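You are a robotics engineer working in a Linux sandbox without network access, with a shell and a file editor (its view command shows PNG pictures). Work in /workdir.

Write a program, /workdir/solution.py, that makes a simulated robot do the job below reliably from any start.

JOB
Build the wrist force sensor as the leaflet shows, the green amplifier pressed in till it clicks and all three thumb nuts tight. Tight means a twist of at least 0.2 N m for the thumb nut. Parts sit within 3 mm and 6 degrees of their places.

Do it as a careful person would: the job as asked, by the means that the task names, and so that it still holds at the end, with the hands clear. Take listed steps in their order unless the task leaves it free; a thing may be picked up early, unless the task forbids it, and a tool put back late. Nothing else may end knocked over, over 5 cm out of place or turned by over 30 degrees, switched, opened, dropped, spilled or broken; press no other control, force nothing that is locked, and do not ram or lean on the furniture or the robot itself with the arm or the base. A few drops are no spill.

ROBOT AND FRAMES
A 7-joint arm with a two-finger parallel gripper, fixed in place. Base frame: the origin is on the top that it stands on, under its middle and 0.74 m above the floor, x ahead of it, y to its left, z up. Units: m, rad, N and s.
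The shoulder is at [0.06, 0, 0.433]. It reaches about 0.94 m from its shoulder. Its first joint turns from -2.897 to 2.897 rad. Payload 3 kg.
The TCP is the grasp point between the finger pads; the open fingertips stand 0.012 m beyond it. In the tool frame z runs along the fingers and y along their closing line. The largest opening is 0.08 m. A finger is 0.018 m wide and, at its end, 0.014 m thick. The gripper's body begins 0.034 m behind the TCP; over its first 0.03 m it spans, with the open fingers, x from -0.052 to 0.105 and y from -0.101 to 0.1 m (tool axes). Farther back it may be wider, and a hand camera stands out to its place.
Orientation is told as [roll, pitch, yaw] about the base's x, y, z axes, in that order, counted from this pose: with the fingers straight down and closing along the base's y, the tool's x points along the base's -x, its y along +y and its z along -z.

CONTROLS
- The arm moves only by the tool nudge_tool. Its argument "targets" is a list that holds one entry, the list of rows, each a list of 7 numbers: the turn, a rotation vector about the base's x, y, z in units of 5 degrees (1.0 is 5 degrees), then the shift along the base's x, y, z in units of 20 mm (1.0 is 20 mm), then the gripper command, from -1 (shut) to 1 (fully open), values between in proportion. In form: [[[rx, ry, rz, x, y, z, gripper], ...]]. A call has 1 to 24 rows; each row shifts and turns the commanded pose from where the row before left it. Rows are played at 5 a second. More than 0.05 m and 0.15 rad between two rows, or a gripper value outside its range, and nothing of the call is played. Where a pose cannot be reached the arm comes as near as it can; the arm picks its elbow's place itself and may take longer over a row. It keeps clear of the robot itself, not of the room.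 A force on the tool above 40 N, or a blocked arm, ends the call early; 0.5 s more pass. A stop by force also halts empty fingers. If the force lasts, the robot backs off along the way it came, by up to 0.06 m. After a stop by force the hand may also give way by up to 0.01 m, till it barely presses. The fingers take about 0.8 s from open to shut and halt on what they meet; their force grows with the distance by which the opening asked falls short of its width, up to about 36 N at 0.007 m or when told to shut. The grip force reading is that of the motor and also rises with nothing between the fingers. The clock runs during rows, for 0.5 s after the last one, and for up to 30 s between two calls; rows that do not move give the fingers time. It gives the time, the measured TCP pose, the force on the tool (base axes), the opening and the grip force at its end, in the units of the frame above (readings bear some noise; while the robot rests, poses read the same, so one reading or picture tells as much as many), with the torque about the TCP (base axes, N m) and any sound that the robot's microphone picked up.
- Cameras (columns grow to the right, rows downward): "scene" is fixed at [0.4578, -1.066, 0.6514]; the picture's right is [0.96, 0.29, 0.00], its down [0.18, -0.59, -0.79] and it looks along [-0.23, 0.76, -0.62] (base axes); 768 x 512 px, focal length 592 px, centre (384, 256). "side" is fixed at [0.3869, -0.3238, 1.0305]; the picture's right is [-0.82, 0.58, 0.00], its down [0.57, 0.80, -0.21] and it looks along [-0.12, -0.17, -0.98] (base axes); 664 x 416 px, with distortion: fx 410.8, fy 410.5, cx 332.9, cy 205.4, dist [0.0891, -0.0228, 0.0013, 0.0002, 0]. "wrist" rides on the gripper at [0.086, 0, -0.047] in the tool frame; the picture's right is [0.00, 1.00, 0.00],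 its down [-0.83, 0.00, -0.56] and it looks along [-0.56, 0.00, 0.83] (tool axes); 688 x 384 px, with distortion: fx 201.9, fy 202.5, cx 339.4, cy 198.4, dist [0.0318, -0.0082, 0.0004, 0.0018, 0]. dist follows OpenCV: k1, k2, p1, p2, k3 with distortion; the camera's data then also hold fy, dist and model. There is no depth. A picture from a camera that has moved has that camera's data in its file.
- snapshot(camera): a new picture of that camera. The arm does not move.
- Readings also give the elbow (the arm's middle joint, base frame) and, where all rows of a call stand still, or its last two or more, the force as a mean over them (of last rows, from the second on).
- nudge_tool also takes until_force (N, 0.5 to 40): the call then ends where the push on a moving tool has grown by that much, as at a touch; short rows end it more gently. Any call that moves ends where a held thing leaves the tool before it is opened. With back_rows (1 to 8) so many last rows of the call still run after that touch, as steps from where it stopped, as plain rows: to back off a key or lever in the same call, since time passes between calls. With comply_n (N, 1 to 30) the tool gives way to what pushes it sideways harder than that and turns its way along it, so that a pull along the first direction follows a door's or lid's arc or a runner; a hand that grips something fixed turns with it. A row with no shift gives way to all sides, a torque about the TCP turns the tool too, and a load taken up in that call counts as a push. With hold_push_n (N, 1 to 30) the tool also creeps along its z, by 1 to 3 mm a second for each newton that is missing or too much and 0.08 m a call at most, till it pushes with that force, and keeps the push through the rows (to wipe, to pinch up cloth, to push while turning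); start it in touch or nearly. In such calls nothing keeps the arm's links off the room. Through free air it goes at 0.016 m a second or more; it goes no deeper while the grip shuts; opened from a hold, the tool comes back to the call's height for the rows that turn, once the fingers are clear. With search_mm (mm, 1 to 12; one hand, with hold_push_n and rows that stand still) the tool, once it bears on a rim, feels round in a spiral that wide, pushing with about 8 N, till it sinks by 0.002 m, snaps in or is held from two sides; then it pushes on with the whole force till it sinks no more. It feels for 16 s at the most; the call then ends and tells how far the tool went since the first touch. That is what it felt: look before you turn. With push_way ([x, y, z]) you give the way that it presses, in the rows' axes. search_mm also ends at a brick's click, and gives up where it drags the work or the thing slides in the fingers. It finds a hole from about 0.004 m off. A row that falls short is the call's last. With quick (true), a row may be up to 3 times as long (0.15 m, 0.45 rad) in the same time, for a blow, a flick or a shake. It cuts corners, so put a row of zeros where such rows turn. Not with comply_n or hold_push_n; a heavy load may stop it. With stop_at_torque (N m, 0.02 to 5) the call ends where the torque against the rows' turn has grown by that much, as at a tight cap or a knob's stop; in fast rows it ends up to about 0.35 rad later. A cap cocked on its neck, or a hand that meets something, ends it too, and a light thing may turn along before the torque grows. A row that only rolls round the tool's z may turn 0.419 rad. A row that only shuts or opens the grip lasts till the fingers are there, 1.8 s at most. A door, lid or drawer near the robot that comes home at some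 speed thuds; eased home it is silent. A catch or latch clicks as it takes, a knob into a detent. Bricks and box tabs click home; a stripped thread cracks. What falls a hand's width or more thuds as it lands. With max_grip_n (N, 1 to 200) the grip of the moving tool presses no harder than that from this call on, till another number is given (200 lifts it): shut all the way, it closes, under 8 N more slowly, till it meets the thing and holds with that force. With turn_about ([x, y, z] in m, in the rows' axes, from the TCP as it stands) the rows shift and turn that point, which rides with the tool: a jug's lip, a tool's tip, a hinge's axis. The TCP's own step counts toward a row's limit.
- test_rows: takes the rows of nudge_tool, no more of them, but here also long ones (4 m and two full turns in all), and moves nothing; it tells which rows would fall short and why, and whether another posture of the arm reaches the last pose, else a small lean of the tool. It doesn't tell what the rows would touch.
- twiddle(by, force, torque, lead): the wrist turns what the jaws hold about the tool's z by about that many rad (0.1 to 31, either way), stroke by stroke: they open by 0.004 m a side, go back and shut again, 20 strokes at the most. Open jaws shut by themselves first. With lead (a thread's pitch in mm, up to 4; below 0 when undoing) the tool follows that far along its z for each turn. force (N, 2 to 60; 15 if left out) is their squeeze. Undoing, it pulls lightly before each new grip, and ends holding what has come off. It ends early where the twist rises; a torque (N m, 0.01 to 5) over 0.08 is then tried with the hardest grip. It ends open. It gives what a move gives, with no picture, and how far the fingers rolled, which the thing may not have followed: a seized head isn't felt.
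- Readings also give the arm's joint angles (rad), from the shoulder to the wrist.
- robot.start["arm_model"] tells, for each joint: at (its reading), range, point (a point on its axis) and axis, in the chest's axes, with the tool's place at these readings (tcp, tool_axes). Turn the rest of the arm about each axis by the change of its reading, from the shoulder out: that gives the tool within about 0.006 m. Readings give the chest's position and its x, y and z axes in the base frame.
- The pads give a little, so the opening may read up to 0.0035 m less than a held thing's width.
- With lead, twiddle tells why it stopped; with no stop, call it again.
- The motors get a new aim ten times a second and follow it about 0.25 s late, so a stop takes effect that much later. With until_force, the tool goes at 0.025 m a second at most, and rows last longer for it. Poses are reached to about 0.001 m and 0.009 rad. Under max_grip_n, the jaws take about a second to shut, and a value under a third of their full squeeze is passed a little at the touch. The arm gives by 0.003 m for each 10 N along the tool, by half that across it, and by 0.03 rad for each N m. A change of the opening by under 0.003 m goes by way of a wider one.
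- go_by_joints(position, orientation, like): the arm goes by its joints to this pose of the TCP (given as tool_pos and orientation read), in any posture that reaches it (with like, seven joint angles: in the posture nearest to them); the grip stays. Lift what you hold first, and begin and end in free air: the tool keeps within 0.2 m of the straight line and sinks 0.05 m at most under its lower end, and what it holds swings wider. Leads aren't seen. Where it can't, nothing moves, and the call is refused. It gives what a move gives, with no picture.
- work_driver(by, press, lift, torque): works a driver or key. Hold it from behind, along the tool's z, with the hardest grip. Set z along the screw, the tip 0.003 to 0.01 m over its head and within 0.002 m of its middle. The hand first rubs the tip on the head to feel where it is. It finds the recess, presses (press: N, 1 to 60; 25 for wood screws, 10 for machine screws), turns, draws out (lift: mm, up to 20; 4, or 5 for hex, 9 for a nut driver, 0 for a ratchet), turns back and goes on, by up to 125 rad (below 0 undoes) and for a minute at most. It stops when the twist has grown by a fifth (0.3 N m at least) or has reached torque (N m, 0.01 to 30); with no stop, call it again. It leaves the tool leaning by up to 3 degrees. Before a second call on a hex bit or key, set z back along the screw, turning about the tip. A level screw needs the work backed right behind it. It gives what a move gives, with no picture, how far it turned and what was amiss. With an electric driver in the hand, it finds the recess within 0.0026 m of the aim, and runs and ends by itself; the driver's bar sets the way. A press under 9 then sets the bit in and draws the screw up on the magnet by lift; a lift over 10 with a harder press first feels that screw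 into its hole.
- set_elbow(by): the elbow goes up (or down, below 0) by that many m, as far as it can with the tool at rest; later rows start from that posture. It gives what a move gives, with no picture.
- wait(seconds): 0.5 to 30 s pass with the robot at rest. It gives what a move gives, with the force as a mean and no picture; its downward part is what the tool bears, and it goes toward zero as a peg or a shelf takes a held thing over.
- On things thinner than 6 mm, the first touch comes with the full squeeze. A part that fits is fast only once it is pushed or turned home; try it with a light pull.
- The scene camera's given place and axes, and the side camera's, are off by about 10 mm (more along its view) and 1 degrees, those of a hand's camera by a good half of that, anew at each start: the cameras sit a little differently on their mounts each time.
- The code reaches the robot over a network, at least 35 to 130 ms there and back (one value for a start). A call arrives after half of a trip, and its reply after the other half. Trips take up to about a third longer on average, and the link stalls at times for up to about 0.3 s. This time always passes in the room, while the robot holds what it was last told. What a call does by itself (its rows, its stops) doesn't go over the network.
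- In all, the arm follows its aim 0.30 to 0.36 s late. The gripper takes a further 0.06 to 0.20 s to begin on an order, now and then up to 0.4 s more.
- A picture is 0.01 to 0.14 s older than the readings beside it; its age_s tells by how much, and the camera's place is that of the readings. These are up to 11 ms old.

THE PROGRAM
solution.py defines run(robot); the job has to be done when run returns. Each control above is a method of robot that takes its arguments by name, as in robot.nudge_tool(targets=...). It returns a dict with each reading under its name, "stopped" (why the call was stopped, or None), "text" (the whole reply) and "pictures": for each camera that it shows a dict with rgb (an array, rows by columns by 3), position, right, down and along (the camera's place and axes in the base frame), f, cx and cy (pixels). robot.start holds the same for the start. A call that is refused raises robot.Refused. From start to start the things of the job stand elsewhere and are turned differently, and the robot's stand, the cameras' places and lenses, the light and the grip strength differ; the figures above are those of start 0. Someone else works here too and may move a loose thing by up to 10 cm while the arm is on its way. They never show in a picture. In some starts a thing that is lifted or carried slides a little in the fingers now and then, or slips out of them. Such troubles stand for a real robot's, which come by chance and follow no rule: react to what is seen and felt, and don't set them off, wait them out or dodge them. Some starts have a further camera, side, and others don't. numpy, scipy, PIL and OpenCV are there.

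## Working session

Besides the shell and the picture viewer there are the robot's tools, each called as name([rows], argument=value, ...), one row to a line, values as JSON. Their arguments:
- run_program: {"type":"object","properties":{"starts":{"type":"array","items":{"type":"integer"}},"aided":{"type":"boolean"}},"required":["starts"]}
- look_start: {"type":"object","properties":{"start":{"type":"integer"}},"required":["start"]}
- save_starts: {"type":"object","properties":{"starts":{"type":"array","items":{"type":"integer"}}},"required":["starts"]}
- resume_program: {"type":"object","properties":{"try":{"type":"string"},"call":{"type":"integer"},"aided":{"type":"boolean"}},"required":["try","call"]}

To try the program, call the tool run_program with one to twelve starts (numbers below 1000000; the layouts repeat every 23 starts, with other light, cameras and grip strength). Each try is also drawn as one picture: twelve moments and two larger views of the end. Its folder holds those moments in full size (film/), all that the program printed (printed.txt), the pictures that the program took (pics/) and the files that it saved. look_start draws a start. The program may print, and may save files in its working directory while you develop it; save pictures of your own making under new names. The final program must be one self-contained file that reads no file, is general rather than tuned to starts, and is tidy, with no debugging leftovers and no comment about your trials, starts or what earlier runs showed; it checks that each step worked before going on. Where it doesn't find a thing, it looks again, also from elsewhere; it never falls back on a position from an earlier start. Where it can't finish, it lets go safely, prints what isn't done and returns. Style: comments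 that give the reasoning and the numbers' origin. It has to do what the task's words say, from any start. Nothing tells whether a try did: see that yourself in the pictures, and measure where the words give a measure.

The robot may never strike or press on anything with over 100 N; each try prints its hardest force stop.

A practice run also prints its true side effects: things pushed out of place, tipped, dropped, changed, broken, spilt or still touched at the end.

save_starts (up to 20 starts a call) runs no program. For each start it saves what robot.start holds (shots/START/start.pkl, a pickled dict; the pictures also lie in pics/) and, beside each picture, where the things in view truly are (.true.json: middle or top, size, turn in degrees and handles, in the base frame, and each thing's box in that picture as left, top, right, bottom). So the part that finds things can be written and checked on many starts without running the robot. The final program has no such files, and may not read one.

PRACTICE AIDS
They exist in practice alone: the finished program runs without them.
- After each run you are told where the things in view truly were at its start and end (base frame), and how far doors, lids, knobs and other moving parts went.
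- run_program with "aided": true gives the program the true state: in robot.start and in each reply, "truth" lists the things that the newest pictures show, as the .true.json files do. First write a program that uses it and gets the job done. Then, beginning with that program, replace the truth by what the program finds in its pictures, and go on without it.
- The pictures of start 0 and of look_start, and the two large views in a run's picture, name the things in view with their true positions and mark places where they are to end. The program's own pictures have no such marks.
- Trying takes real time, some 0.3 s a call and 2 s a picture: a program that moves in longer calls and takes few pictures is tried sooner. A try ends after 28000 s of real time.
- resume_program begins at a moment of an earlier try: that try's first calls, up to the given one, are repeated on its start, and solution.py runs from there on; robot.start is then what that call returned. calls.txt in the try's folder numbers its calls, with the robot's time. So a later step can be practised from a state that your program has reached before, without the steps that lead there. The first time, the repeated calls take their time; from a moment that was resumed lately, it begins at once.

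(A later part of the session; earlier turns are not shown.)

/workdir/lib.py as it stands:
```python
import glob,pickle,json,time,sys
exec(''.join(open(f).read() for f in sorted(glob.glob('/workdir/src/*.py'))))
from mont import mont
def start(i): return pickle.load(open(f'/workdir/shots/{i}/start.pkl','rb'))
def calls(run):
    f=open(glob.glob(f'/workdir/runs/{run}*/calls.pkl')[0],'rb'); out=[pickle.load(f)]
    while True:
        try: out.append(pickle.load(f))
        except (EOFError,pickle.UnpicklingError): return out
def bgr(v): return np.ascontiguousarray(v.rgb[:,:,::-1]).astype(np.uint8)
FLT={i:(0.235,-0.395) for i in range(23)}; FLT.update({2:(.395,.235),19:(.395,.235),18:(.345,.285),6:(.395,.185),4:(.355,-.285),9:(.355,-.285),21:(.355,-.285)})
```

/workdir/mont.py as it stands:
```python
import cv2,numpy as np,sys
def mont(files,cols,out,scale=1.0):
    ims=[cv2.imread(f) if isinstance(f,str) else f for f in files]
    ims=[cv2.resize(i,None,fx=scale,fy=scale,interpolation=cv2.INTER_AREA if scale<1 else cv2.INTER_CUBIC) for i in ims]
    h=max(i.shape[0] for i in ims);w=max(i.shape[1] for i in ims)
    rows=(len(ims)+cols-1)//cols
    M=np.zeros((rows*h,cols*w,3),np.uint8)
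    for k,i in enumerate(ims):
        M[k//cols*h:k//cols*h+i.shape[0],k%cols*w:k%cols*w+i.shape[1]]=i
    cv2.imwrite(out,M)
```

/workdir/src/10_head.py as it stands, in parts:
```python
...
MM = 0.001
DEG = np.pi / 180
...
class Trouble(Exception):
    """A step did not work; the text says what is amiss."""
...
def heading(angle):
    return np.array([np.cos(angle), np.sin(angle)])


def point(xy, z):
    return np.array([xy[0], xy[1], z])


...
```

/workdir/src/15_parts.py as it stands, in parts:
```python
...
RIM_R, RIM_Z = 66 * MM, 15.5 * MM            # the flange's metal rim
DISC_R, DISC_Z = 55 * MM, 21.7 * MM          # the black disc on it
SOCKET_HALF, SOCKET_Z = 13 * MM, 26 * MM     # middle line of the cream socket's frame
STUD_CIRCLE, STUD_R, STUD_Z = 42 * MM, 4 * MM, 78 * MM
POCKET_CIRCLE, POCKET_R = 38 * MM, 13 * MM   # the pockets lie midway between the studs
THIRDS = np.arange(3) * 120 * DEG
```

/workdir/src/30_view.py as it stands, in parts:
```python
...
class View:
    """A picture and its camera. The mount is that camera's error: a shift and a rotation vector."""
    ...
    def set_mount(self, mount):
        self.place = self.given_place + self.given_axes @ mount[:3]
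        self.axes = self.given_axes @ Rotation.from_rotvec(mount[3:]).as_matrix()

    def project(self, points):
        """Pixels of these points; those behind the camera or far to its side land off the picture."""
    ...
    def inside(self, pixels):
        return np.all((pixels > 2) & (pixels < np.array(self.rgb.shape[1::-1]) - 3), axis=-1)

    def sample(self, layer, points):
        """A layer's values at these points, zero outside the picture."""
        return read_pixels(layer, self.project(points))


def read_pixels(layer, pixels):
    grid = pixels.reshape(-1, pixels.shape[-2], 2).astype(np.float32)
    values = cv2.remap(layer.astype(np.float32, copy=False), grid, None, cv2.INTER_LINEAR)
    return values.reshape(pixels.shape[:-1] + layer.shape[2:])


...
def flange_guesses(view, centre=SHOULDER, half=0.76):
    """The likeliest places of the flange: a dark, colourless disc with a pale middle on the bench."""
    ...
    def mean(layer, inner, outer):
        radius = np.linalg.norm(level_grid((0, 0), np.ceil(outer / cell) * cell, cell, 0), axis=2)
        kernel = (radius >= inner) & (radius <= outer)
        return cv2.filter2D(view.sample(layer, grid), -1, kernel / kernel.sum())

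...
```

run_program(starts=[1,4,6,14,19,21], aided=true)

```text
start 1: the program ran to its end; ended at 75 s after 61 calls; force stops 0; side effects: none; picture: runs/012_start1/film.png
truly, at the start (base frame, m): load cell middle [0.069, -0.466, 0.013], turned 131.0 degrees; load cap middle [0.374, -0.488, 0.006], turned 167.0 degrees; preload bush middle [0.091, -0.239, 0.008], turned 160.0 degrees; load cell middle [0.168, -0.288, 0.013], turned -89.0 degrees; load cap middle [0.368, -0.353, 0.006], turned -90.0 degrees; preload bush middle [0.395, -0.305, 0.008], turned 157.0 degrees; load cell middle [0.336, -0.252, 0.013], turned 56.0 degrees; load cap middle [0.323, -0.099, 0.006], turned 138.0 degrees; preload bush middle [0.261, -0.09, 0.008], turned 166.0 degrees; housing ring middle [0.313, -0.593, 0.015], turned 76.0 degrees; tool plate middle [0.143, -0.569, 0.011], turned 175.0 degrees; amplifier module middle [0.267, -0.23, 0.008], turned 17.0 degrees; thumb nut middle [0.151, -0.208, 0.008], turned -142.0 degrees; thumb nut middle [0.355, -0.419, 0.008], turned -135.0 degrees; thumb nut middle [0.209, -0.174, 0.008], turned 60.0 degrees; force sensor leaflet middle [-0.084, -0.418, 0.133], turned 96.0 degrees
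truly, at the end (base frame, m): load cell middle [0.069, -0.466, 0.013], turned 131.0 degrees; load cap middle [0.374, -0.488, 0.006], turned 167.0 degrees; preload bush middle [0.091, -0.239, 0.008], turned 160.0 degrees; load cell middle [0.168, -0.288, 0.013], turned -89.0 degrees; load cap middle [0.368, -0.353, 0.006], turned -90.0 degrees; preload bush middle [0.395, -0.305, 0.008], turned 157.0 degrees; load cell middle [0.336, -0.252, 0.013], turned 56.0 degrees; load cap middle [0.323, -0.099, 0.006], turned 138.0 degrees; preload bush middle [0.261, -0.09, 0.008], turned 166.0 degrees; housing ring middle [0.313, -0.593, 0.015], turned 76.0 degrees; tool plate middle [0.143, -0.569, 0.011], turned 175.0 degrees; amplifier module middle [0.267, -0.23, 0.008], turned 17.0 degrees; thumb nut middle [0.151, -0.208, 0.008], turned -142.0 degrees; thumb nut middle [0.355, -0.419, 0.008], turned -135.0 degrees; thumb nut middle [0.209, -0.174, 0.008], turned 60.0 degrees; sensor flange middle [0.235, -0.395, 0.039], turned 90.0 degrees

start 4: the program ran to its end; ended at 87 s after 56 calls; force stops 0; side effects: none; picture: runs/012_start4/film.png
truly, at the start (base frame, m): load cell middle [0.565, -0.369, 0.013], turned -72.0 degrees; load cap middle [0.37, -0.392, 0.006], turned -38.0 degrees; preload bush middle [0.31, -0.396, 0.008], turned -136.0 degrees; load cell middle [0.654, -0.264, 0.013], turned -162.0 degrees; load cap middle [0.542, -0.425, 0.006], turned 21.0 degrees; preload bush middle [0.559, -0.272, 0.008], turned 134.0 degrees; load cell middle [0.574, -0.173, 0.013], turned -52.0 degrees; load cap middle [0.363, -0.455, 0.006], turned -12.0 degrees; preload bush middle [0.466, -0.249, 0.008], turned -62.0 degrees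; housing ring middle [0.188, -0.38, 0.015], turned 30.0 degrees; tool plate middle [0.192, -0.199, 0.011], turned 14.0 degrees; amplifier module middle [0.318, -0.165, 0.008], turned -51.0 degrees; thumb nut middle [0.451, -0.306, 0.008], turned 6.0 degrees; thumb nut middle [0.497, -0.431, 0.008], turned -61.0 degrees; thumb nut middle [0.418, -0.135, 0.008], turned 94.0 degrees; tennis ball middle [0.026, -0.269, 0.037], turned 1.0 degrees
truly, at the end (base frame, m): load cell middle [0.565, -0.369, 0.013], turned -72.0 degrees; load cap middle [0.37, -0.392, 0.006], turned -38.0 degrees; preload bush middle [0.31, -0.396, 0.008], turned -136.0 degrees; load cell middle [0.654, -0.264, 0.013], turned -162.0 degrees; load cap middle [0.542, -0.425, 0.006], turned 21.0 degrees; preload bush middle [0.559, -0.272, 0.008], turned 134.0 degrees; load cell middle [0.574, -0.173, 0.013], turned -52.0 degrees; load cap middle [0.363, -0.455, 0.006], turned -12.0 degrees; preload bush middle [0.466, -0.249, 0.008], turned -62.0 degrees; housing ring middle [0.188, -0.38, 0.015], turned 30.0 degrees; tool plate middle [0.192, -0.199, 0.011], turned 14.0 degrees; amplifier module middle [0.318, -0.165, 0.008], turned -51.0 degrees; thumb nut middle [0.451, -0.306, 0.008], turned 6.0 degrees; thumb nut middle [0.497, -0.431, 0.008], turned -61.0 degrees; thumb nut middle [0.418, -0.135, 0.008], turned 94.0 degrees; sensor flange middle [0.355, -0.285, 0.039], turned 0.0 degrees

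start 6: the program ran to its end; ended at 77 s after 61 calls; force stops 0; side effects: none; picture: runs/012_start6/film.png
truly, at the start (base frame, m): load cell middle [0.409, 0.354, 0.013], turned 7.0 degrees; load cap middle [0.151, 0.326, 0.006], turned 126.0 degrees; preload bush middle [0.338, 0.321, 0.008], turned 154.0 degrees; load cell middle [0.183, 0.19, 0.013], turned -5.0 degrees; load cap middle [0.279, 0.209, 0.006], turned -37.0 degrees; preload bush middle [0.172, 0.285, 0.008], turned 4.0 degrees; load cell middle [0.098, 0.31, 0.013], turned -81.0 degrees; load cap middle [0.354, 0.071, 0.006], turned 140.0 degrees; preload bush middle [0.449, 0.308, 0.008], turned 126.0 degrees; housing ring middle [0.59, 0.307, 0.015], turned 163.0 degrees; tool plate middle [0.562, 0.138, 0.011], turned -164.0 degrees; amplifier module middle [0.549, 0.034, 0.008], turned -176.0 degrees; thumb nut middle [0.438, 0.056, 0.008], turned 172.0 degrees; thumb nut middle [0.29, 0.132, 0.008], turned -140.0 degrees; thumb nut middle [0.285, 0.27, 0.008], turned 129.0 degrees; force sensor leaflet middle [0.479, -0.155, 0.133], turned 167.0 degrees
truly, at the end (base frame, m): load cell middle [0.409, 0.354, 0.013], turned 7.0 degrees; load cap middle [0.151, 0.326, 0.006], turned 126.0 degrees; preload bush middle [0.338, 0.321, 0.008], turned 154.0 degrees; load cell middle [0.183, 0.19, 0.013], turned -5.0 degrees; load cap middle [0.279, 0.209, 0.006], turned -37.0 degrees; preload bush middle [0.172, 0.285, 0.008], turned 4.0 degrees; load cell middle [0.098, 0.31, 0.013], turned -81.0 degrees; load cap middle [0.354, 0.071, 0.006], turned 140.0 degrees; preload bush middle [0.449, 0.308, 0.008], turned 126.0 degrees; housing ring middle [0.59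, 0.307, 0.015], turned 163.0 degrees; tool plate middle [0.562, 0.138, 0.011], turned -164.0 degrees; amplifier module middle [0.549, 0.034, 0.008], turned -176.0 degrees; thumb nut middle [0.438, 0.056, 0.008], turned 172.0 degrees; thumb nut middle [0.29, 0.132, 0.008], turned -140.0 degrees; thumb nut middle [0.285, 0.27, 0.008], turned 129.0 degrees; sensor flange middle [0.395, 0.185, 0.039], turned 180.0 degrees

start 14: the program ran to its end; ended at 83 s after 62 calls; force stops 0; side effects: none; picture: runs/012_start14/film.png
truly, at the start (base frame, m): load cell middle [0.215, -0.24, 0.013], turned 70.0 degrees; load cap middle [0.417, -0.354, 0.006], turned -20.0 degrees; preload bush middle [0.338, -0.356, 0.008], turned 43.0 degrees; load cell middle [0.286, -0.199, 0.013], turned -101.0 degrees; load cap middle [0.085, -0.214, 0.006], turned 155.0 degrees; preload bush middle [0.348, -0.306, 0.008], turned -126.0 degrees; load cell middle [0.208, -0.155, 0.013], turned 92.0 degrees; load cap middle [0.222, -0.041, 0.006], turned 84.0 degrees; preload bush middle [0.384, -0.184, 0.008], turned 30.0 degrees; housing ring middle [0.346, -0.549, 0.015], turned -12.0 degrees; tool plate middle [0.09, -0.669, 0.011], turned 77.0 degrees; amplifier module middle [0.079, -0.539, 0.008], turned -41.0 degrees; thumb nut middle [0.338, -0.408, 0.008], turned -21.0 degrees; thumb nut middle [0.229, -0.295, 0.008], turned 17.0 degrees; thumb nut middle [0.343, -0.129, 0.008], turned -141.0 degrees
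truly, at the end (base frame, m): load cell middle [0.215, -0.24, 0.013], turned 70.0 degrees; load cap middle [0.417, -0.354, 0.006], turned -20.0 degrees; preload bush middle [0.338, -0.356, 0.008], turned 43.0 degrees; load cell middle [0.286, -0.199, 0.013], turned -101.0 degrees; load cap middle [0.085, -0.214, 0.006], turned 155.0 degrees; preload bush middle [0.348, -0.306, 0.008], turned -126.0 degrees; load cell middle [0.208, -0.155, 0.013], turned 92.0 degrees; load cap middle [0.222, -0.041, 0.006], turned 84.0 degrees; preload bush middle [0.384, -0.184, 0.008], turned 30.0 degrees; housing ring middle [0.346, -0.549, 0.015], turned -12.0 degrees; tool plate middle [0.09, -0.669, 0.011], turned 77.0 degrees; amplifier module middle [0.079, -0.539, 0.008], turned -41.0 degrees; thumb nut middle [0.338, -0.408, 0.008], turned -21.0 degrees; thumb nut middle [0.229, -0.295, 0.008], turned 17.0 degrees; thumb nut middle [0.343, -0.129, 0.008], turned -141.0 degrees; sensor flange middle [0.235, -0.395, 0.039], turned 90.0 degrees

start 19: the program ran to its end; ended at 72 s after 62 calls; force stops 0; side effects: none; picture: runs/012_start19/film.png
truly, at the start (base frame, m): load cell middle [0.442, 0.119, 0.013], turned 21.0 degrees; load cap middle [0.051, 0.395, 0.006], turned -148.0 degrees; preload bush middle [0.245, 0.071, 0.008], turned -97.0 degrees; load cell middle [0.261, 0.289, 0.013], turned 15.0 degrees; load cap middle [0.215, 0.295, 0.006], turned -74.0 degrees; preload bush middle [0.439, 0.397, 0.008], turned -163.0 degrees; load cell middle [0.179, 0.388, 0.013], turned -1.0 degrees; load cap middle [0.004, 0.224, 0.006], turned -71.0 degrees; preload bush middle [0.259, 0.207, 0.008], turned -20.0 degrees; housing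 ring middle [0.562, 0.365, 0.015], turned -10.0 degrees; tool plate middle [0.556, 0.204, 0.011], turned -101.0 degrees; amplifier module middle [0.382, 0.125, 0.008], turned -103.0 degrees; thumb nut middle [0.305, 0.345, 0.008], turned 118.0 degrees; thumb nut middle [0.099, 0.296, 0.008], turned 135.0 degrees; thumb nut middle [0.379, 0.051, 0.008], turned -107.0 degrees; force sensor leaflet middle [0.374, -0.093, 0.133], turned -177.0 degrees
truly, at the end (base frame, m): load cell middle [0.442, 0.119, 0.013], turned 21.0 degrees; load cap middle [0.051, 0.395, 0.006], turned -148.0 degrees; preload bush middle [0.245, 0.071, 0.008], turned -97.0 degrees; load cell middle [0.261, 0.289, 0.013], turned 15.0 degrees; load cap middle [0.215, 0.295, 0.006], turned -74.0 degrees; preload bush middle [0.439, 0.397, 0.008], turned -163.0 degrees; load cell middle [0.179, 0.388, 0.013], turned -1.0 degrees; load cap middle [0.004, 0.224, 0.006], turned -71.0 degrees; preload bush middle [0.259, 0.207, 0.008], turned -20.0 degrees; housing ring middle [0.562, 0.365, 0.015], turned -10.0 degrees; tool plate middle [0.556, 0.204, 0.011], turned -101.0 degrees; amplifier module middle [0.382, 0.125, 0.008], turned -103.0 degrees; thumb nut middle [0.305, 0.345, 0.008], turned 118.0 degrees; thumb nut middle [0.099, 0.296, 0.008], turned 135.0 degrees; thumb nut middle [0.379, 0.051, 0.008], turned -107.0 degrees; sensor flange middle [0.395, 0.235, 0.039], turned 180.0 degrees

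start 21: the program ran to its end; ended at 83 s after 57 calls; force stops 0; side effects: none; picture: runs/012_start21/film.png
truly, at the start (base frame, m): load cell middle [0.636, -0.38, 0.013], turned 39.0 degrees; load cap middle [0.487, -0.167, 0.006], turned -30.0 degrees; preload bush middle [0.416, -0.105, 0.008], turned -133.0 degrees; load cell middle [0.46, -0.43, 0.013], turned 37.0 degrees; load cap middle [0.404, -0.449, 0.006], turned -42.0 degrees; preload bush middle [0.36, -0.389, 0.008], turned 135.0 degrees; load cell middle [0.531, -0.298, 0.013], turned 76.0 degrees; load cap middle [0.418, -0.383, 0.006], turned 161.0 degrees; preload bush middle [0.487, -0.306, 0.008], turned -56.0 degrees; housing ring middle [0.191, -0.368, 0.015], turned -3.0 degrees; tool plate middle [0.139, -0.193, 0.011], turned 26.0 degrees; amplifier module middle [0.755, -0.282, 0.008], turned -82.0 degrees; thumb nut middle [0.497, -0.369, 0.008], turned 88.0 degrees; thumb nut middle [0.273, -0.165, 0.008], turned -105.0 degrees; thumb nut middle [0.584, -0.414, 0.008], turned 15.0 degrees; sensor flange middle [0.355, -0.285, 0.039], turned 0.0 degrees
truly, at the end (base frame, m): load cell middle [0.636, -0.38, 0.013], turned 39.0 degrees; load cap middle [0.487, -0.167, 0.006], turned -30.0 degrees; preload bush middle [0.416, -0.105, 0.008], turned -133.0 degrees; load cell middle [0.46, -0.43, 0.013], turned 37.0 degrees; load cap middle [0.404, -0.449, 0.006], turned -42.0 degrees; preload bush middle [0.36, -0.389, 0.008], turned 135.0 degrees; load cell middle [0.531, -0.298, 0.013], turned 76.0 degrees; load cap middle [0.418, -0.383, 0.006], turned 161.0 degrees; preload bush middle [0.487, -0.306, 0.008], turned -56.0 degrees; housing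 ring middle [0.191, -0.368, 0.015], turned -3.0 degrees; tool plate middle [0.139, -0.193, 0.011], turned 26.0 degrees; amplifier module middle [0.755, -0.282, 0.008], turned -82.0 degrees; thumb nut middle [0.497, -0.369, 0.008], turned 88.0 degrees; thumb nut middle [0.273, -0.165, 0.008], turned -105.0 degrees; thumb nut middle [0.584, -0.414, 0.008], turned 15.0 degrees; sensor flange middle [0.355, -0.285, 0.039], turned 0.0 degrees
```

```bash
cd /workdir; grep -h RES runs/012*/out.txt; cat >> lib.py <<'E'
def snaps(run):
    out=[]; last=None
    for c in calls(run)[1:]:
        if c[0]=='snapshot': out.append((c[2]['pictures'][c[1]['camera']],last,c[2].get('truth')))
        elif isinstance(c[2],dict) and 'tool_pos' in c[2]: last=c[2]
    return out
E
python - <<'E'
from lib import *
ims=[]
for s in (1,4,14):
    S=snaps(f'012_start{s}')
    ims+=[bgr(View(S[i][0])) for i in (0,1,2,3)]
mont(ims,3,'v/a.png',0.8)
E
```

```text
(no output)
```

View /workdir/v/a.png

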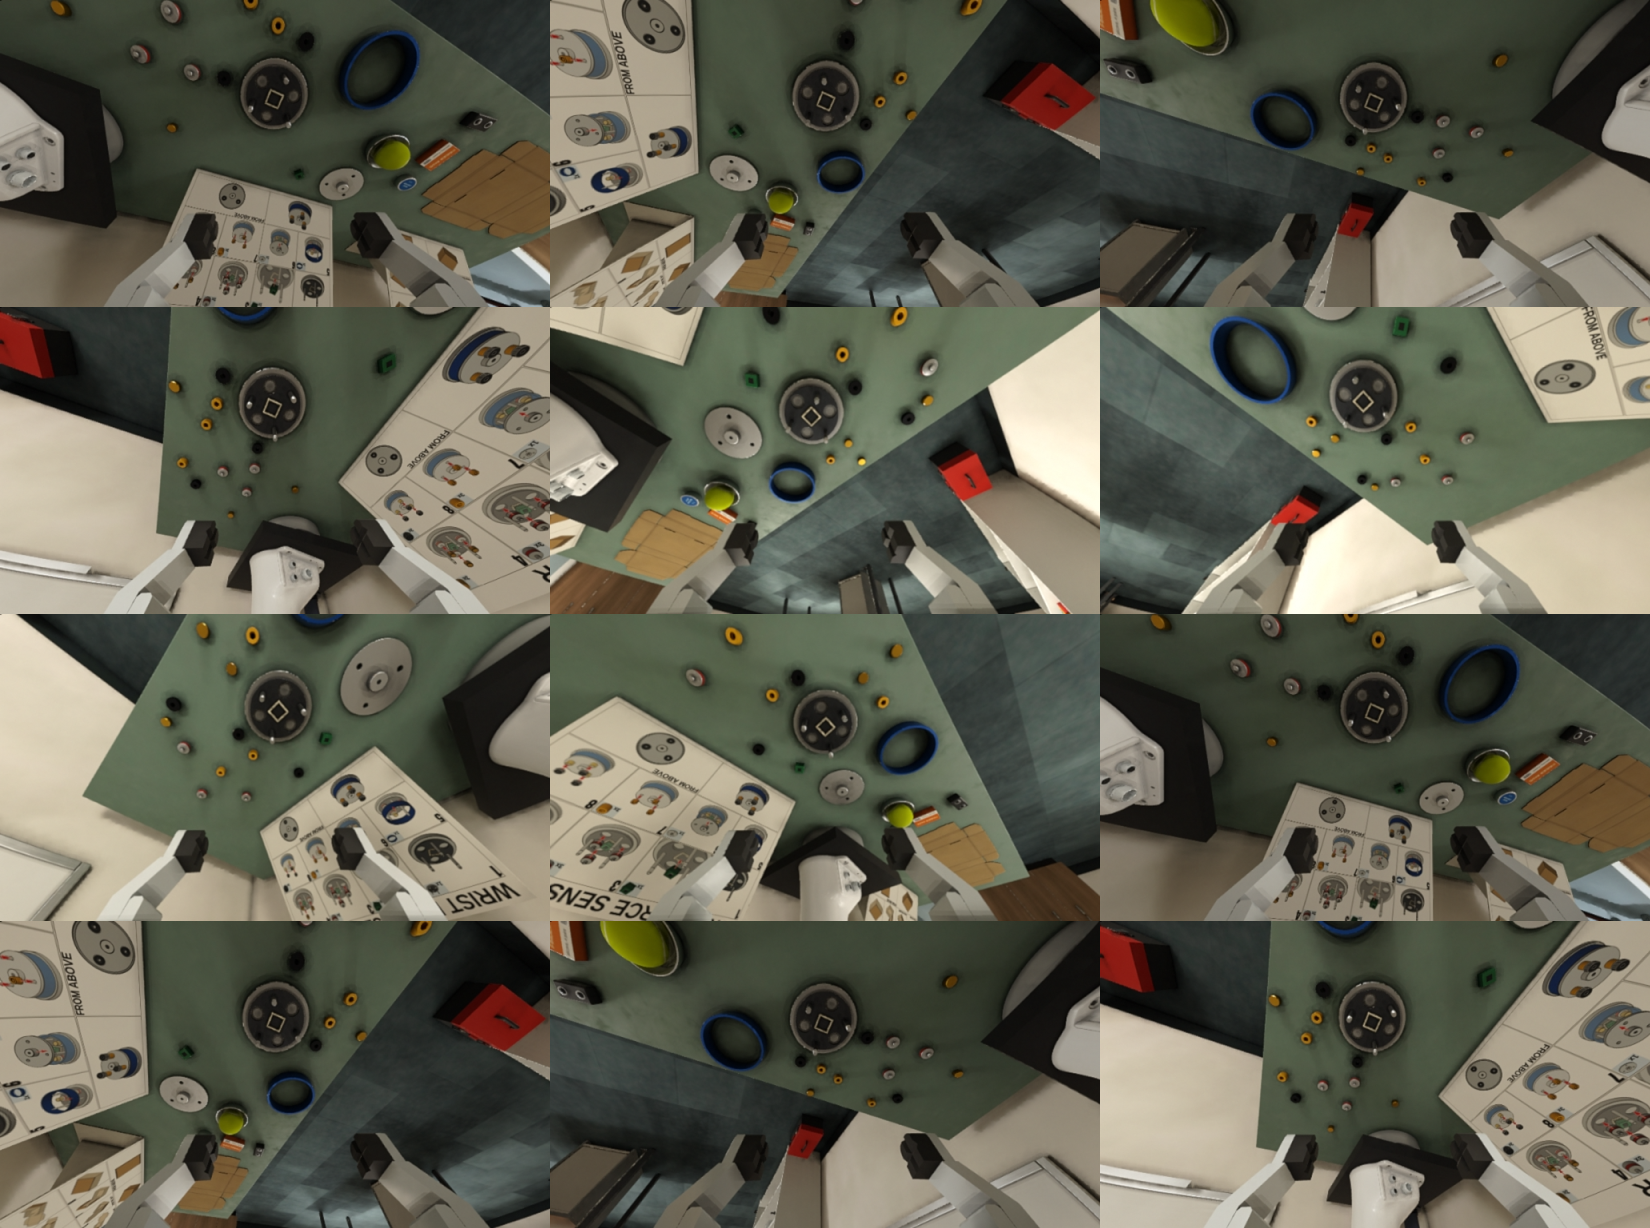

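```bash
cd /workdir; sed -i "s#glob.glob(f'/workdir/runs/{run}\*/calls.pkl')\[0\]#f'/workdir/runs/{run}/calls.pkl'#" lib.py; python - <<'E'
from lib import *
ims=[]
for s in (1,4,6,14,19,21):
    S=snaps(f'012_start{s}')
    row=[bgr(View(S[i][0]))[60:250,245:435] for i in (4,6)]
    for p,r,t in S[8:]:
        v=View(p); u=v.project(point(r['tool_pos'],0.012)).astype(int)
        row.append(cv2.resize(bgr(v)[u[1]-47:u[1]+48,u[0]-47:u[0]+48],(190,190),interpolation=cv2.INTER_CUBIC))
    ims+=(row+[row[0]*0]*3)[:9]
mont(ims,9,'v/a.png',1)
E
```

```text
(no output)
```

View /workdir/v/a.png

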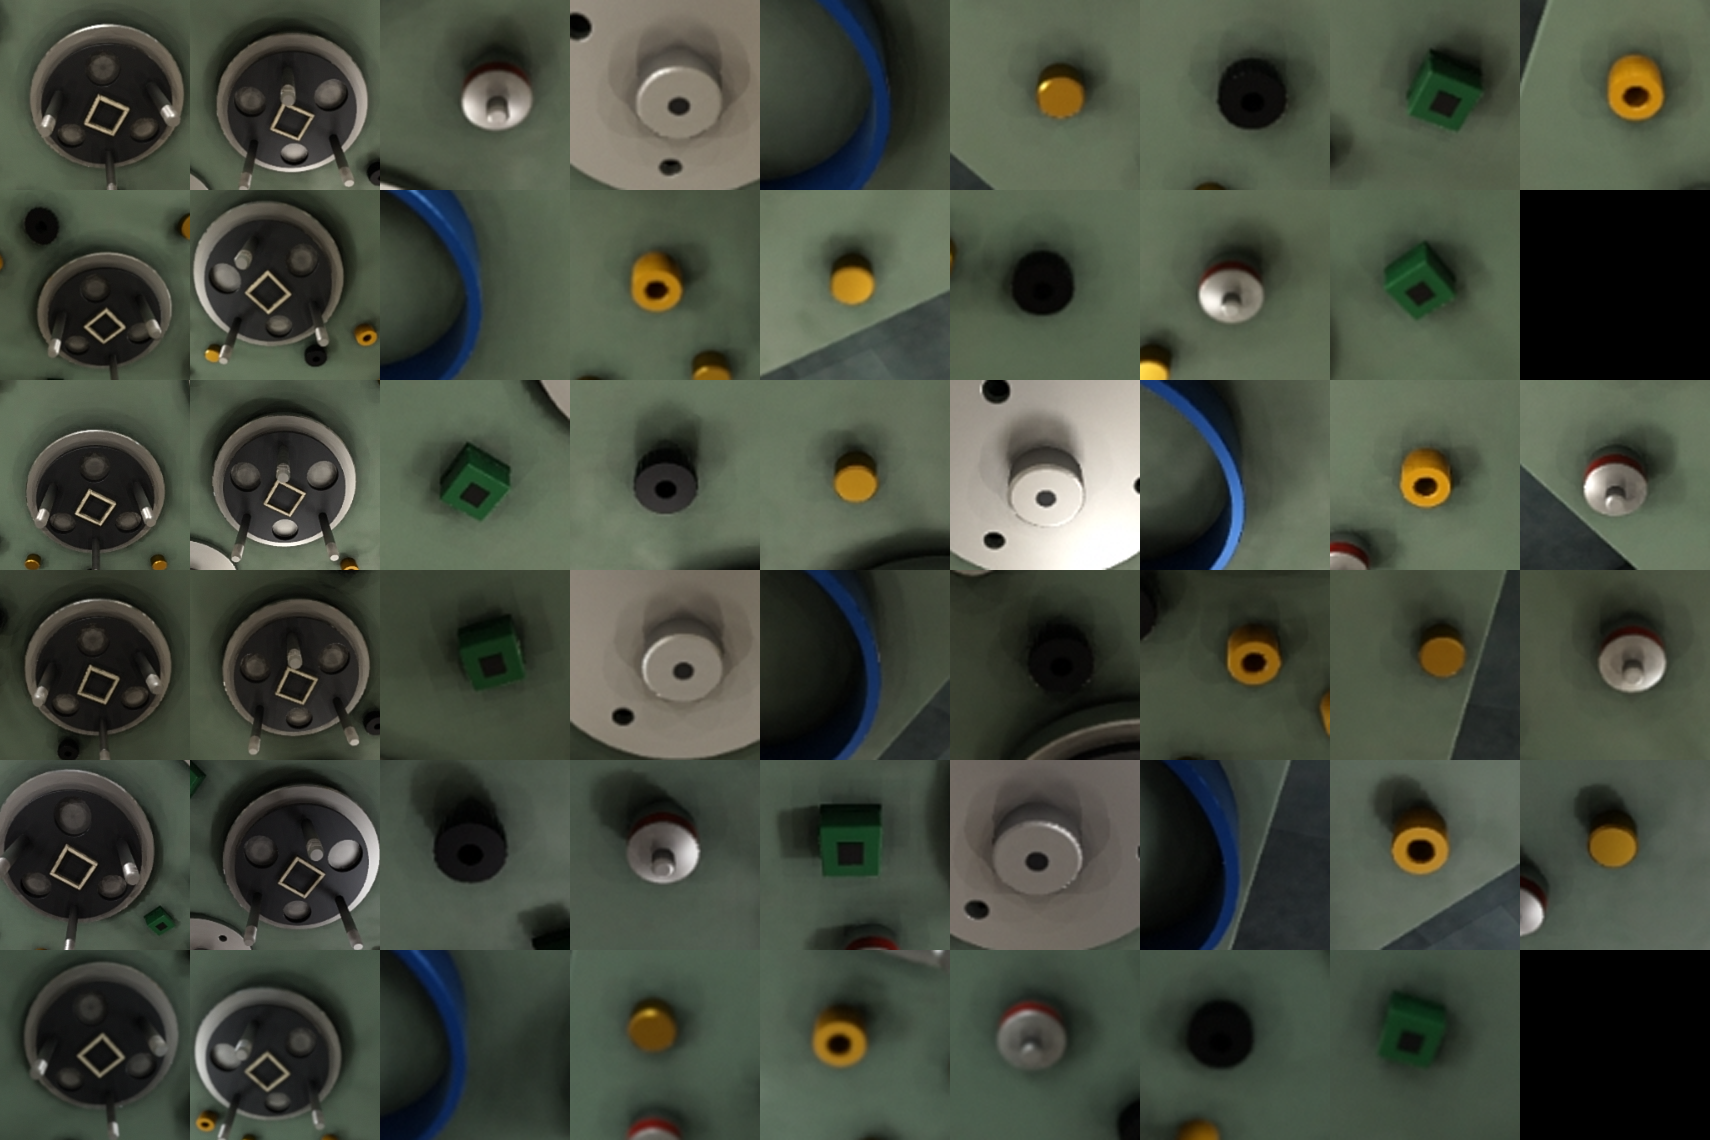

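```bash
cd /workdir; cat > src/35_fit.py <<'E'


# An outline is a table of points on level edges: x, y, z, the outward direction, and the kind of edge.
ANY, BRIGHT_OUTSIDE, DARK_OUTSIDE, LINE = 0, 1, -1, 2


def circle(centre, radius, z, kind=ANY, angles=np.arange(0, 360, 10) * DEG):
    return np.column_stack(np.broadcast_arrays(centre[0] + radius * np.cos(angles),
                                               centre[1] + radius * np.sin(angles), z, angles, kind))


def far_arc(view, centre, radius, z, kind=ANY):
    """The side of a top edge that is seen against the background."""
    away = np.arctan2(centre[1] - view.given_place[1], centre[0] - view.given_place[0])
    return circle(centre, radius, z, kind, away + np.linspace(-100, 100, 26) * DEG)


def square(centre, half, z, yaw, kind=ANY):
    sides = np.repeat(yaw + np.arange(4) * 90 * DEG, 7)
    along = np.tile(np.linspace(-0.7, 0.7, 7), 4) * half
    outline = circle(centre, half, z, kind, sides)
    outline[:, :2] += (along * heading(sides + 90 * DEG)).T
    return outline


def find_edges(view, outline, reach):
    """Looks reach pixels to either side of each point. Gives the edge's pixels, normals, and which count."""
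    pixels = view.project(outline[:, :3])
    along = view.project(outline[:, :3] + np.c_[heading(outline[:, 3] + 90 * DEG).T, 0 * outline[:, 3]] * 1e-4)
    along = (along - pixels) / np.maximum(np.linalg.norm(along - pixels, axis=1), 1e-9)[:, None]
    normals = along[:, ::-1] * (-1, 1)
    steps = np.arange(-reach - 2, reach + 2.1, 0.5)
    lines = pixels[:, None] + steps[:, None] * normals[:, None]
    profile = np.mean([read_pixels(view.even, lines + k * along[:, None]) for k in (-1, 0, 1)], axis=0)
    rise = profile[:, 5:-1] - profile[:, 1:-5]
    ridge = (2 * profile[:, 3:-3] - profile[:, :-6] - profile[:, 6:]).mean(2)
    kind = outline[:, 4:]
    score = np.select([kind == ANY, kind == LINE], [np.sqrt((rise ** 2).mean(2)), ridge], kind * rise.mean(2))
    best = score.argmax(1).clip(1, score.shape[1] - 2)
    before, peak, after = (score[np.arange(len(best)), best + k] for k in (-1, 0, 1))
    offset = steps[3:-3][best] + 0.25 * (before - after) / np.minimum(before - 2 * peak + after, -1e-6)
    good = (peak > 5) & (peak >= np.maximum(before, after)) & view.inside(pixels)   # the grain is about 2
    return pixels + offset[:, None] * normals, normals, good


def fit(views, shape, guess, spread, reaches):
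    """Fits shape(values, view), an outline, to the edges in the views, searching ever more narrowly.

    spread is how far each value may be off its guess. Gives the values, and the share of the
    outline that lies on an edge.
    """
    values, spread = np.array(guess, float), np.array(spread, float)
    for reach in reaches:
        edges = [find_edges(view, shape(values, view), reach) for view in views]

        def misses(trial):
            outlines = (shape(trial, view)[:, :3] for view in views)
            return np.concatenate([((view.project(outline) - pixels) * normals).sum(1)[good]
                                   for view, outline, (pixels, normals, good) in zip(views, outlines, edges)]
                                  + [0.2 * (trial - guess) / spread])

        values = least_squares(misses, values, loss="cauchy", f_scale=reach / 6, x_scale=spread, max_nfev=10).x
    on_edge = (abs(misses(values)[:-len(values)]) < 0.8).sum()
    return values, on_edge / max(1, sum(view.inside(edge[0]).sum() for view, edge in zip(views, edges)))


def calibrate(views, guess):
    """Measures the flange and the error of the hand camera's mount together, from views all round.

    Gives the flange's centre, the direction of the stud that the socket faces, and the mount.
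    """
    spots = [flange_guesses(view, guess, 0.14) for view in views]
    sights = [(view, view.project(point(spot[0][1], DISC_Z))) for view, spot in zip(views, spots) if spot]
    if len(sights) < 5:
        raise Trouble("the flange is not to be seen")
    spread = np.r_[[6 * MM] * 3, [DEG] * 3, 0.1, 0.1]   # the mount's error as the robot's data give it

    def rough(values):
        for view in views:
            view.set_mount(values[:6])
        return np.concatenate([view.project(point(values[6:], DISC_Z)) - pixel for view, pixel in sights]
                              + [2 * values[:6] / spread[:6]])

    start = least_squares(rough, np.r_[np.zeros(6), guess], loss="cauchy", f_scale=3, x_scale=spread).x
    centre = start[6:]

    def paleness(yaw):
        """The socket's frame repeats every 90 degrees and the pockets every 120: one yaw suits both."""
        pockets = [circle(centre + POCKET_CIRCLE * heading(yaw + turn + 60 * DEG), 7 * MM, DISC_Z - 3 * MM)
                   for turn in THIRDS]
        return sum(view.sample(view.bright, outline[:, :3]).mean() for view in views
                   for outline in (square(centre, SOCKET_HALF, SOCKET_Z, yaw), np.concatenate(pockets)))

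    def shape(values, view):
        view.set_mount(values[:6])
        return np.concatenate([square(values[6:8], SOCKET_HALF, SOCKET_Z, values[8], LINE),
                               far_arc(view, values[6:8], DISC_R, DISC_Z, BRIGHT_OUTSIDE),
                               far_arc(view, values[6:8], RIM_R, RIM_Z)])

    yaw = max(np.arange(0, 360, 3) * DEG, key=paleness)
    values, share = fit(views, shape, np.r_[start, yaw], np.r_[spread, 1], (5, 3, 2, 2))
    print(share)
    if share < 0.5:
        raise Trouble("the flange is not to be seen")
    return values[6:8], values[8], values[:6]
E
cat > t9.py <<'E'
from lib import *
ims=[]; C={}
for s in (1,4,6,14,19,21):
    S=snaps(f'012_start{s}'); V=[View(x[0]) for x in S[:8]]
    t=time.time(); c,yaw,m=calibrate(V,np.array(S[0][1]['tool_pos'][:2])); C[s]=(c,yaw,m)
    print(s,np.round((c-FLT[s])*1000,2),round(np.degrees(yaw),2),np.round(m[:3]*1000,1),np.round(np.degrees(m[3:]),2),round(time.time()-t,1))
    v=V[5]; u0=v.project(point(c,0.03)); M=np.array([[2.5,0,(100-u0[0])*2.5],[0,2.5,(100-u0[1])*2.5]])
    im=cv2.warpAffine(bgr(v),M,(500,500),flags=cv2.INTER_CUBIC)
    O=np.concatenate([square(c,SOCKET_HALF,SOCKET_Z,yaw),far_arc(v,c,DISC_R,DISC_Z),far_arc(v,c,RIM_R,RIM_Z)]+[circle(c+STUD_CIRCLE*heading(yaw+k),0.003,STUD_Z)[::3] for k in THIRDS]+[circle(c+POCKET_CIRCLE*heading(yaw+k+np.pi/3),POCKET_R,DISC_Z)[::2] for k in THIRDS])
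    for u in v.project(O[:,:3]): cv2.circle(im,tuple(np.round(M@[*u,1]).astype(int)),1,(0,0,255),-1)
    ims.append(im)
mont(ims,3,'v/a.png'); pickle.dump(C,open('cal.pkl','wb'))
rows={}
for s in C:
    for p,r,T in snaps(f'012_start{s}'):
        v=View(p,C[s][2])
        for t in T:
            n=t['name'].split()[-1]; R={'cell':8,'cap':5,'bush':7.5,'nut':8,'module':7.5,'ring':58,'plate':30}.get(n)
            if not R or 'sensor' in t['name']: continue
            z=t['foot_top_z'][1] if n not in('cell','plate') else {'cell':.016,'plate':.007}[n]
            O=circle(t['centre'],R*MM,z)[:,:3]; u=v.project(O)
            if v.inside(u).all() and u[:,1].max()<240: rows.setdefault(n,[]).append([np.median(v.sample(l,O)) for l in (v.green,v.warm,v.bright)])
for n,r in rows.items(): print(n,len(r),*[np.round(np.percentile(np.array(r)[:,k],[0,5,50,95,100]),2) for k in range(3)])
E
python t9.py
```

```text
0.9552715654952076
1 [ 0.66 -0.14] -0.89 [-6.5  0.3  6.1] [ 0.26 -0.34  0.12] 3.4
0.9401294498381877
4 [-0.65 -0.02] 269.68 [ 2.3 -1.1 -7.5] [-0.18  0.04  1.13] 3.1
0.9491803278688524
6 [ 0.02 -0.49] 90.34 [-1.1 -4.5 -7.8] [-0.37  0.35 -0.02] 2.4
0.9574132492113565
14 [-0.18  0.06] -0.1 [-7.8  2.5 -0.4] [-0.    0.42  0.55] 2.6
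0.9377049180327869
19 [-0.42 -0.08] 91.11 [ 0.2  1.8 12.4] [-0.47  0.6  -0.52] 2.7
0.9544715447154472
21 [ 0.02 -0.48] 271.31 [3.3 3.  2.3] [-0.16  0.88 -1.26] 2.0
cell 93 [-0.15 -0.15 -0.14 -0.13 -0.12] [-0.01  0.03  0.07  0.12  0.14] [-0.28  0.04  0.24  0.53  0.69]
cap 104 [-0.12  0.15  0.35  0.44  0.48] [0.05 0.92 1.64 1.95 2.08] [-1.29 -0.62 -0.24  0.55  0.82]
bush 110 [0.02 0.1  0.29 0.56 0.72] [0.8  0.97 1.51 2.14 2.44] [-0.44 -0.31 -0.03  0.24  0.49]
ring 13 [-0.17 -0.17 -0.15 -0.12 -0.12] [-1.29 -1.23 -1.04 -0.78 -0.78] [-0.66 -0.65 -0.43 -0.17 -0.13]
plate 23 [-0.15 -0.15 -0.14 -0.12 -0.12] [0.01 0.01 0.07 0.1  0.1 ] [0.08 0.1  0.32 0.63 0.7 ]
module 37 [0.14 0.34 0.5  0.6  0.63] [-0.37 -0.33 -0.25 -0.14 -0.07] [-0.87 -0.84 -0.75 -0.55 -0.1 ]
nut 110 [-0.2  -0.18 -0.14 -0.05 -0.01] [-0.05 -0.04  0.    0.09  0.12] [-2.02 -1.91 -1.61 -0.95 -0.3 ]
```

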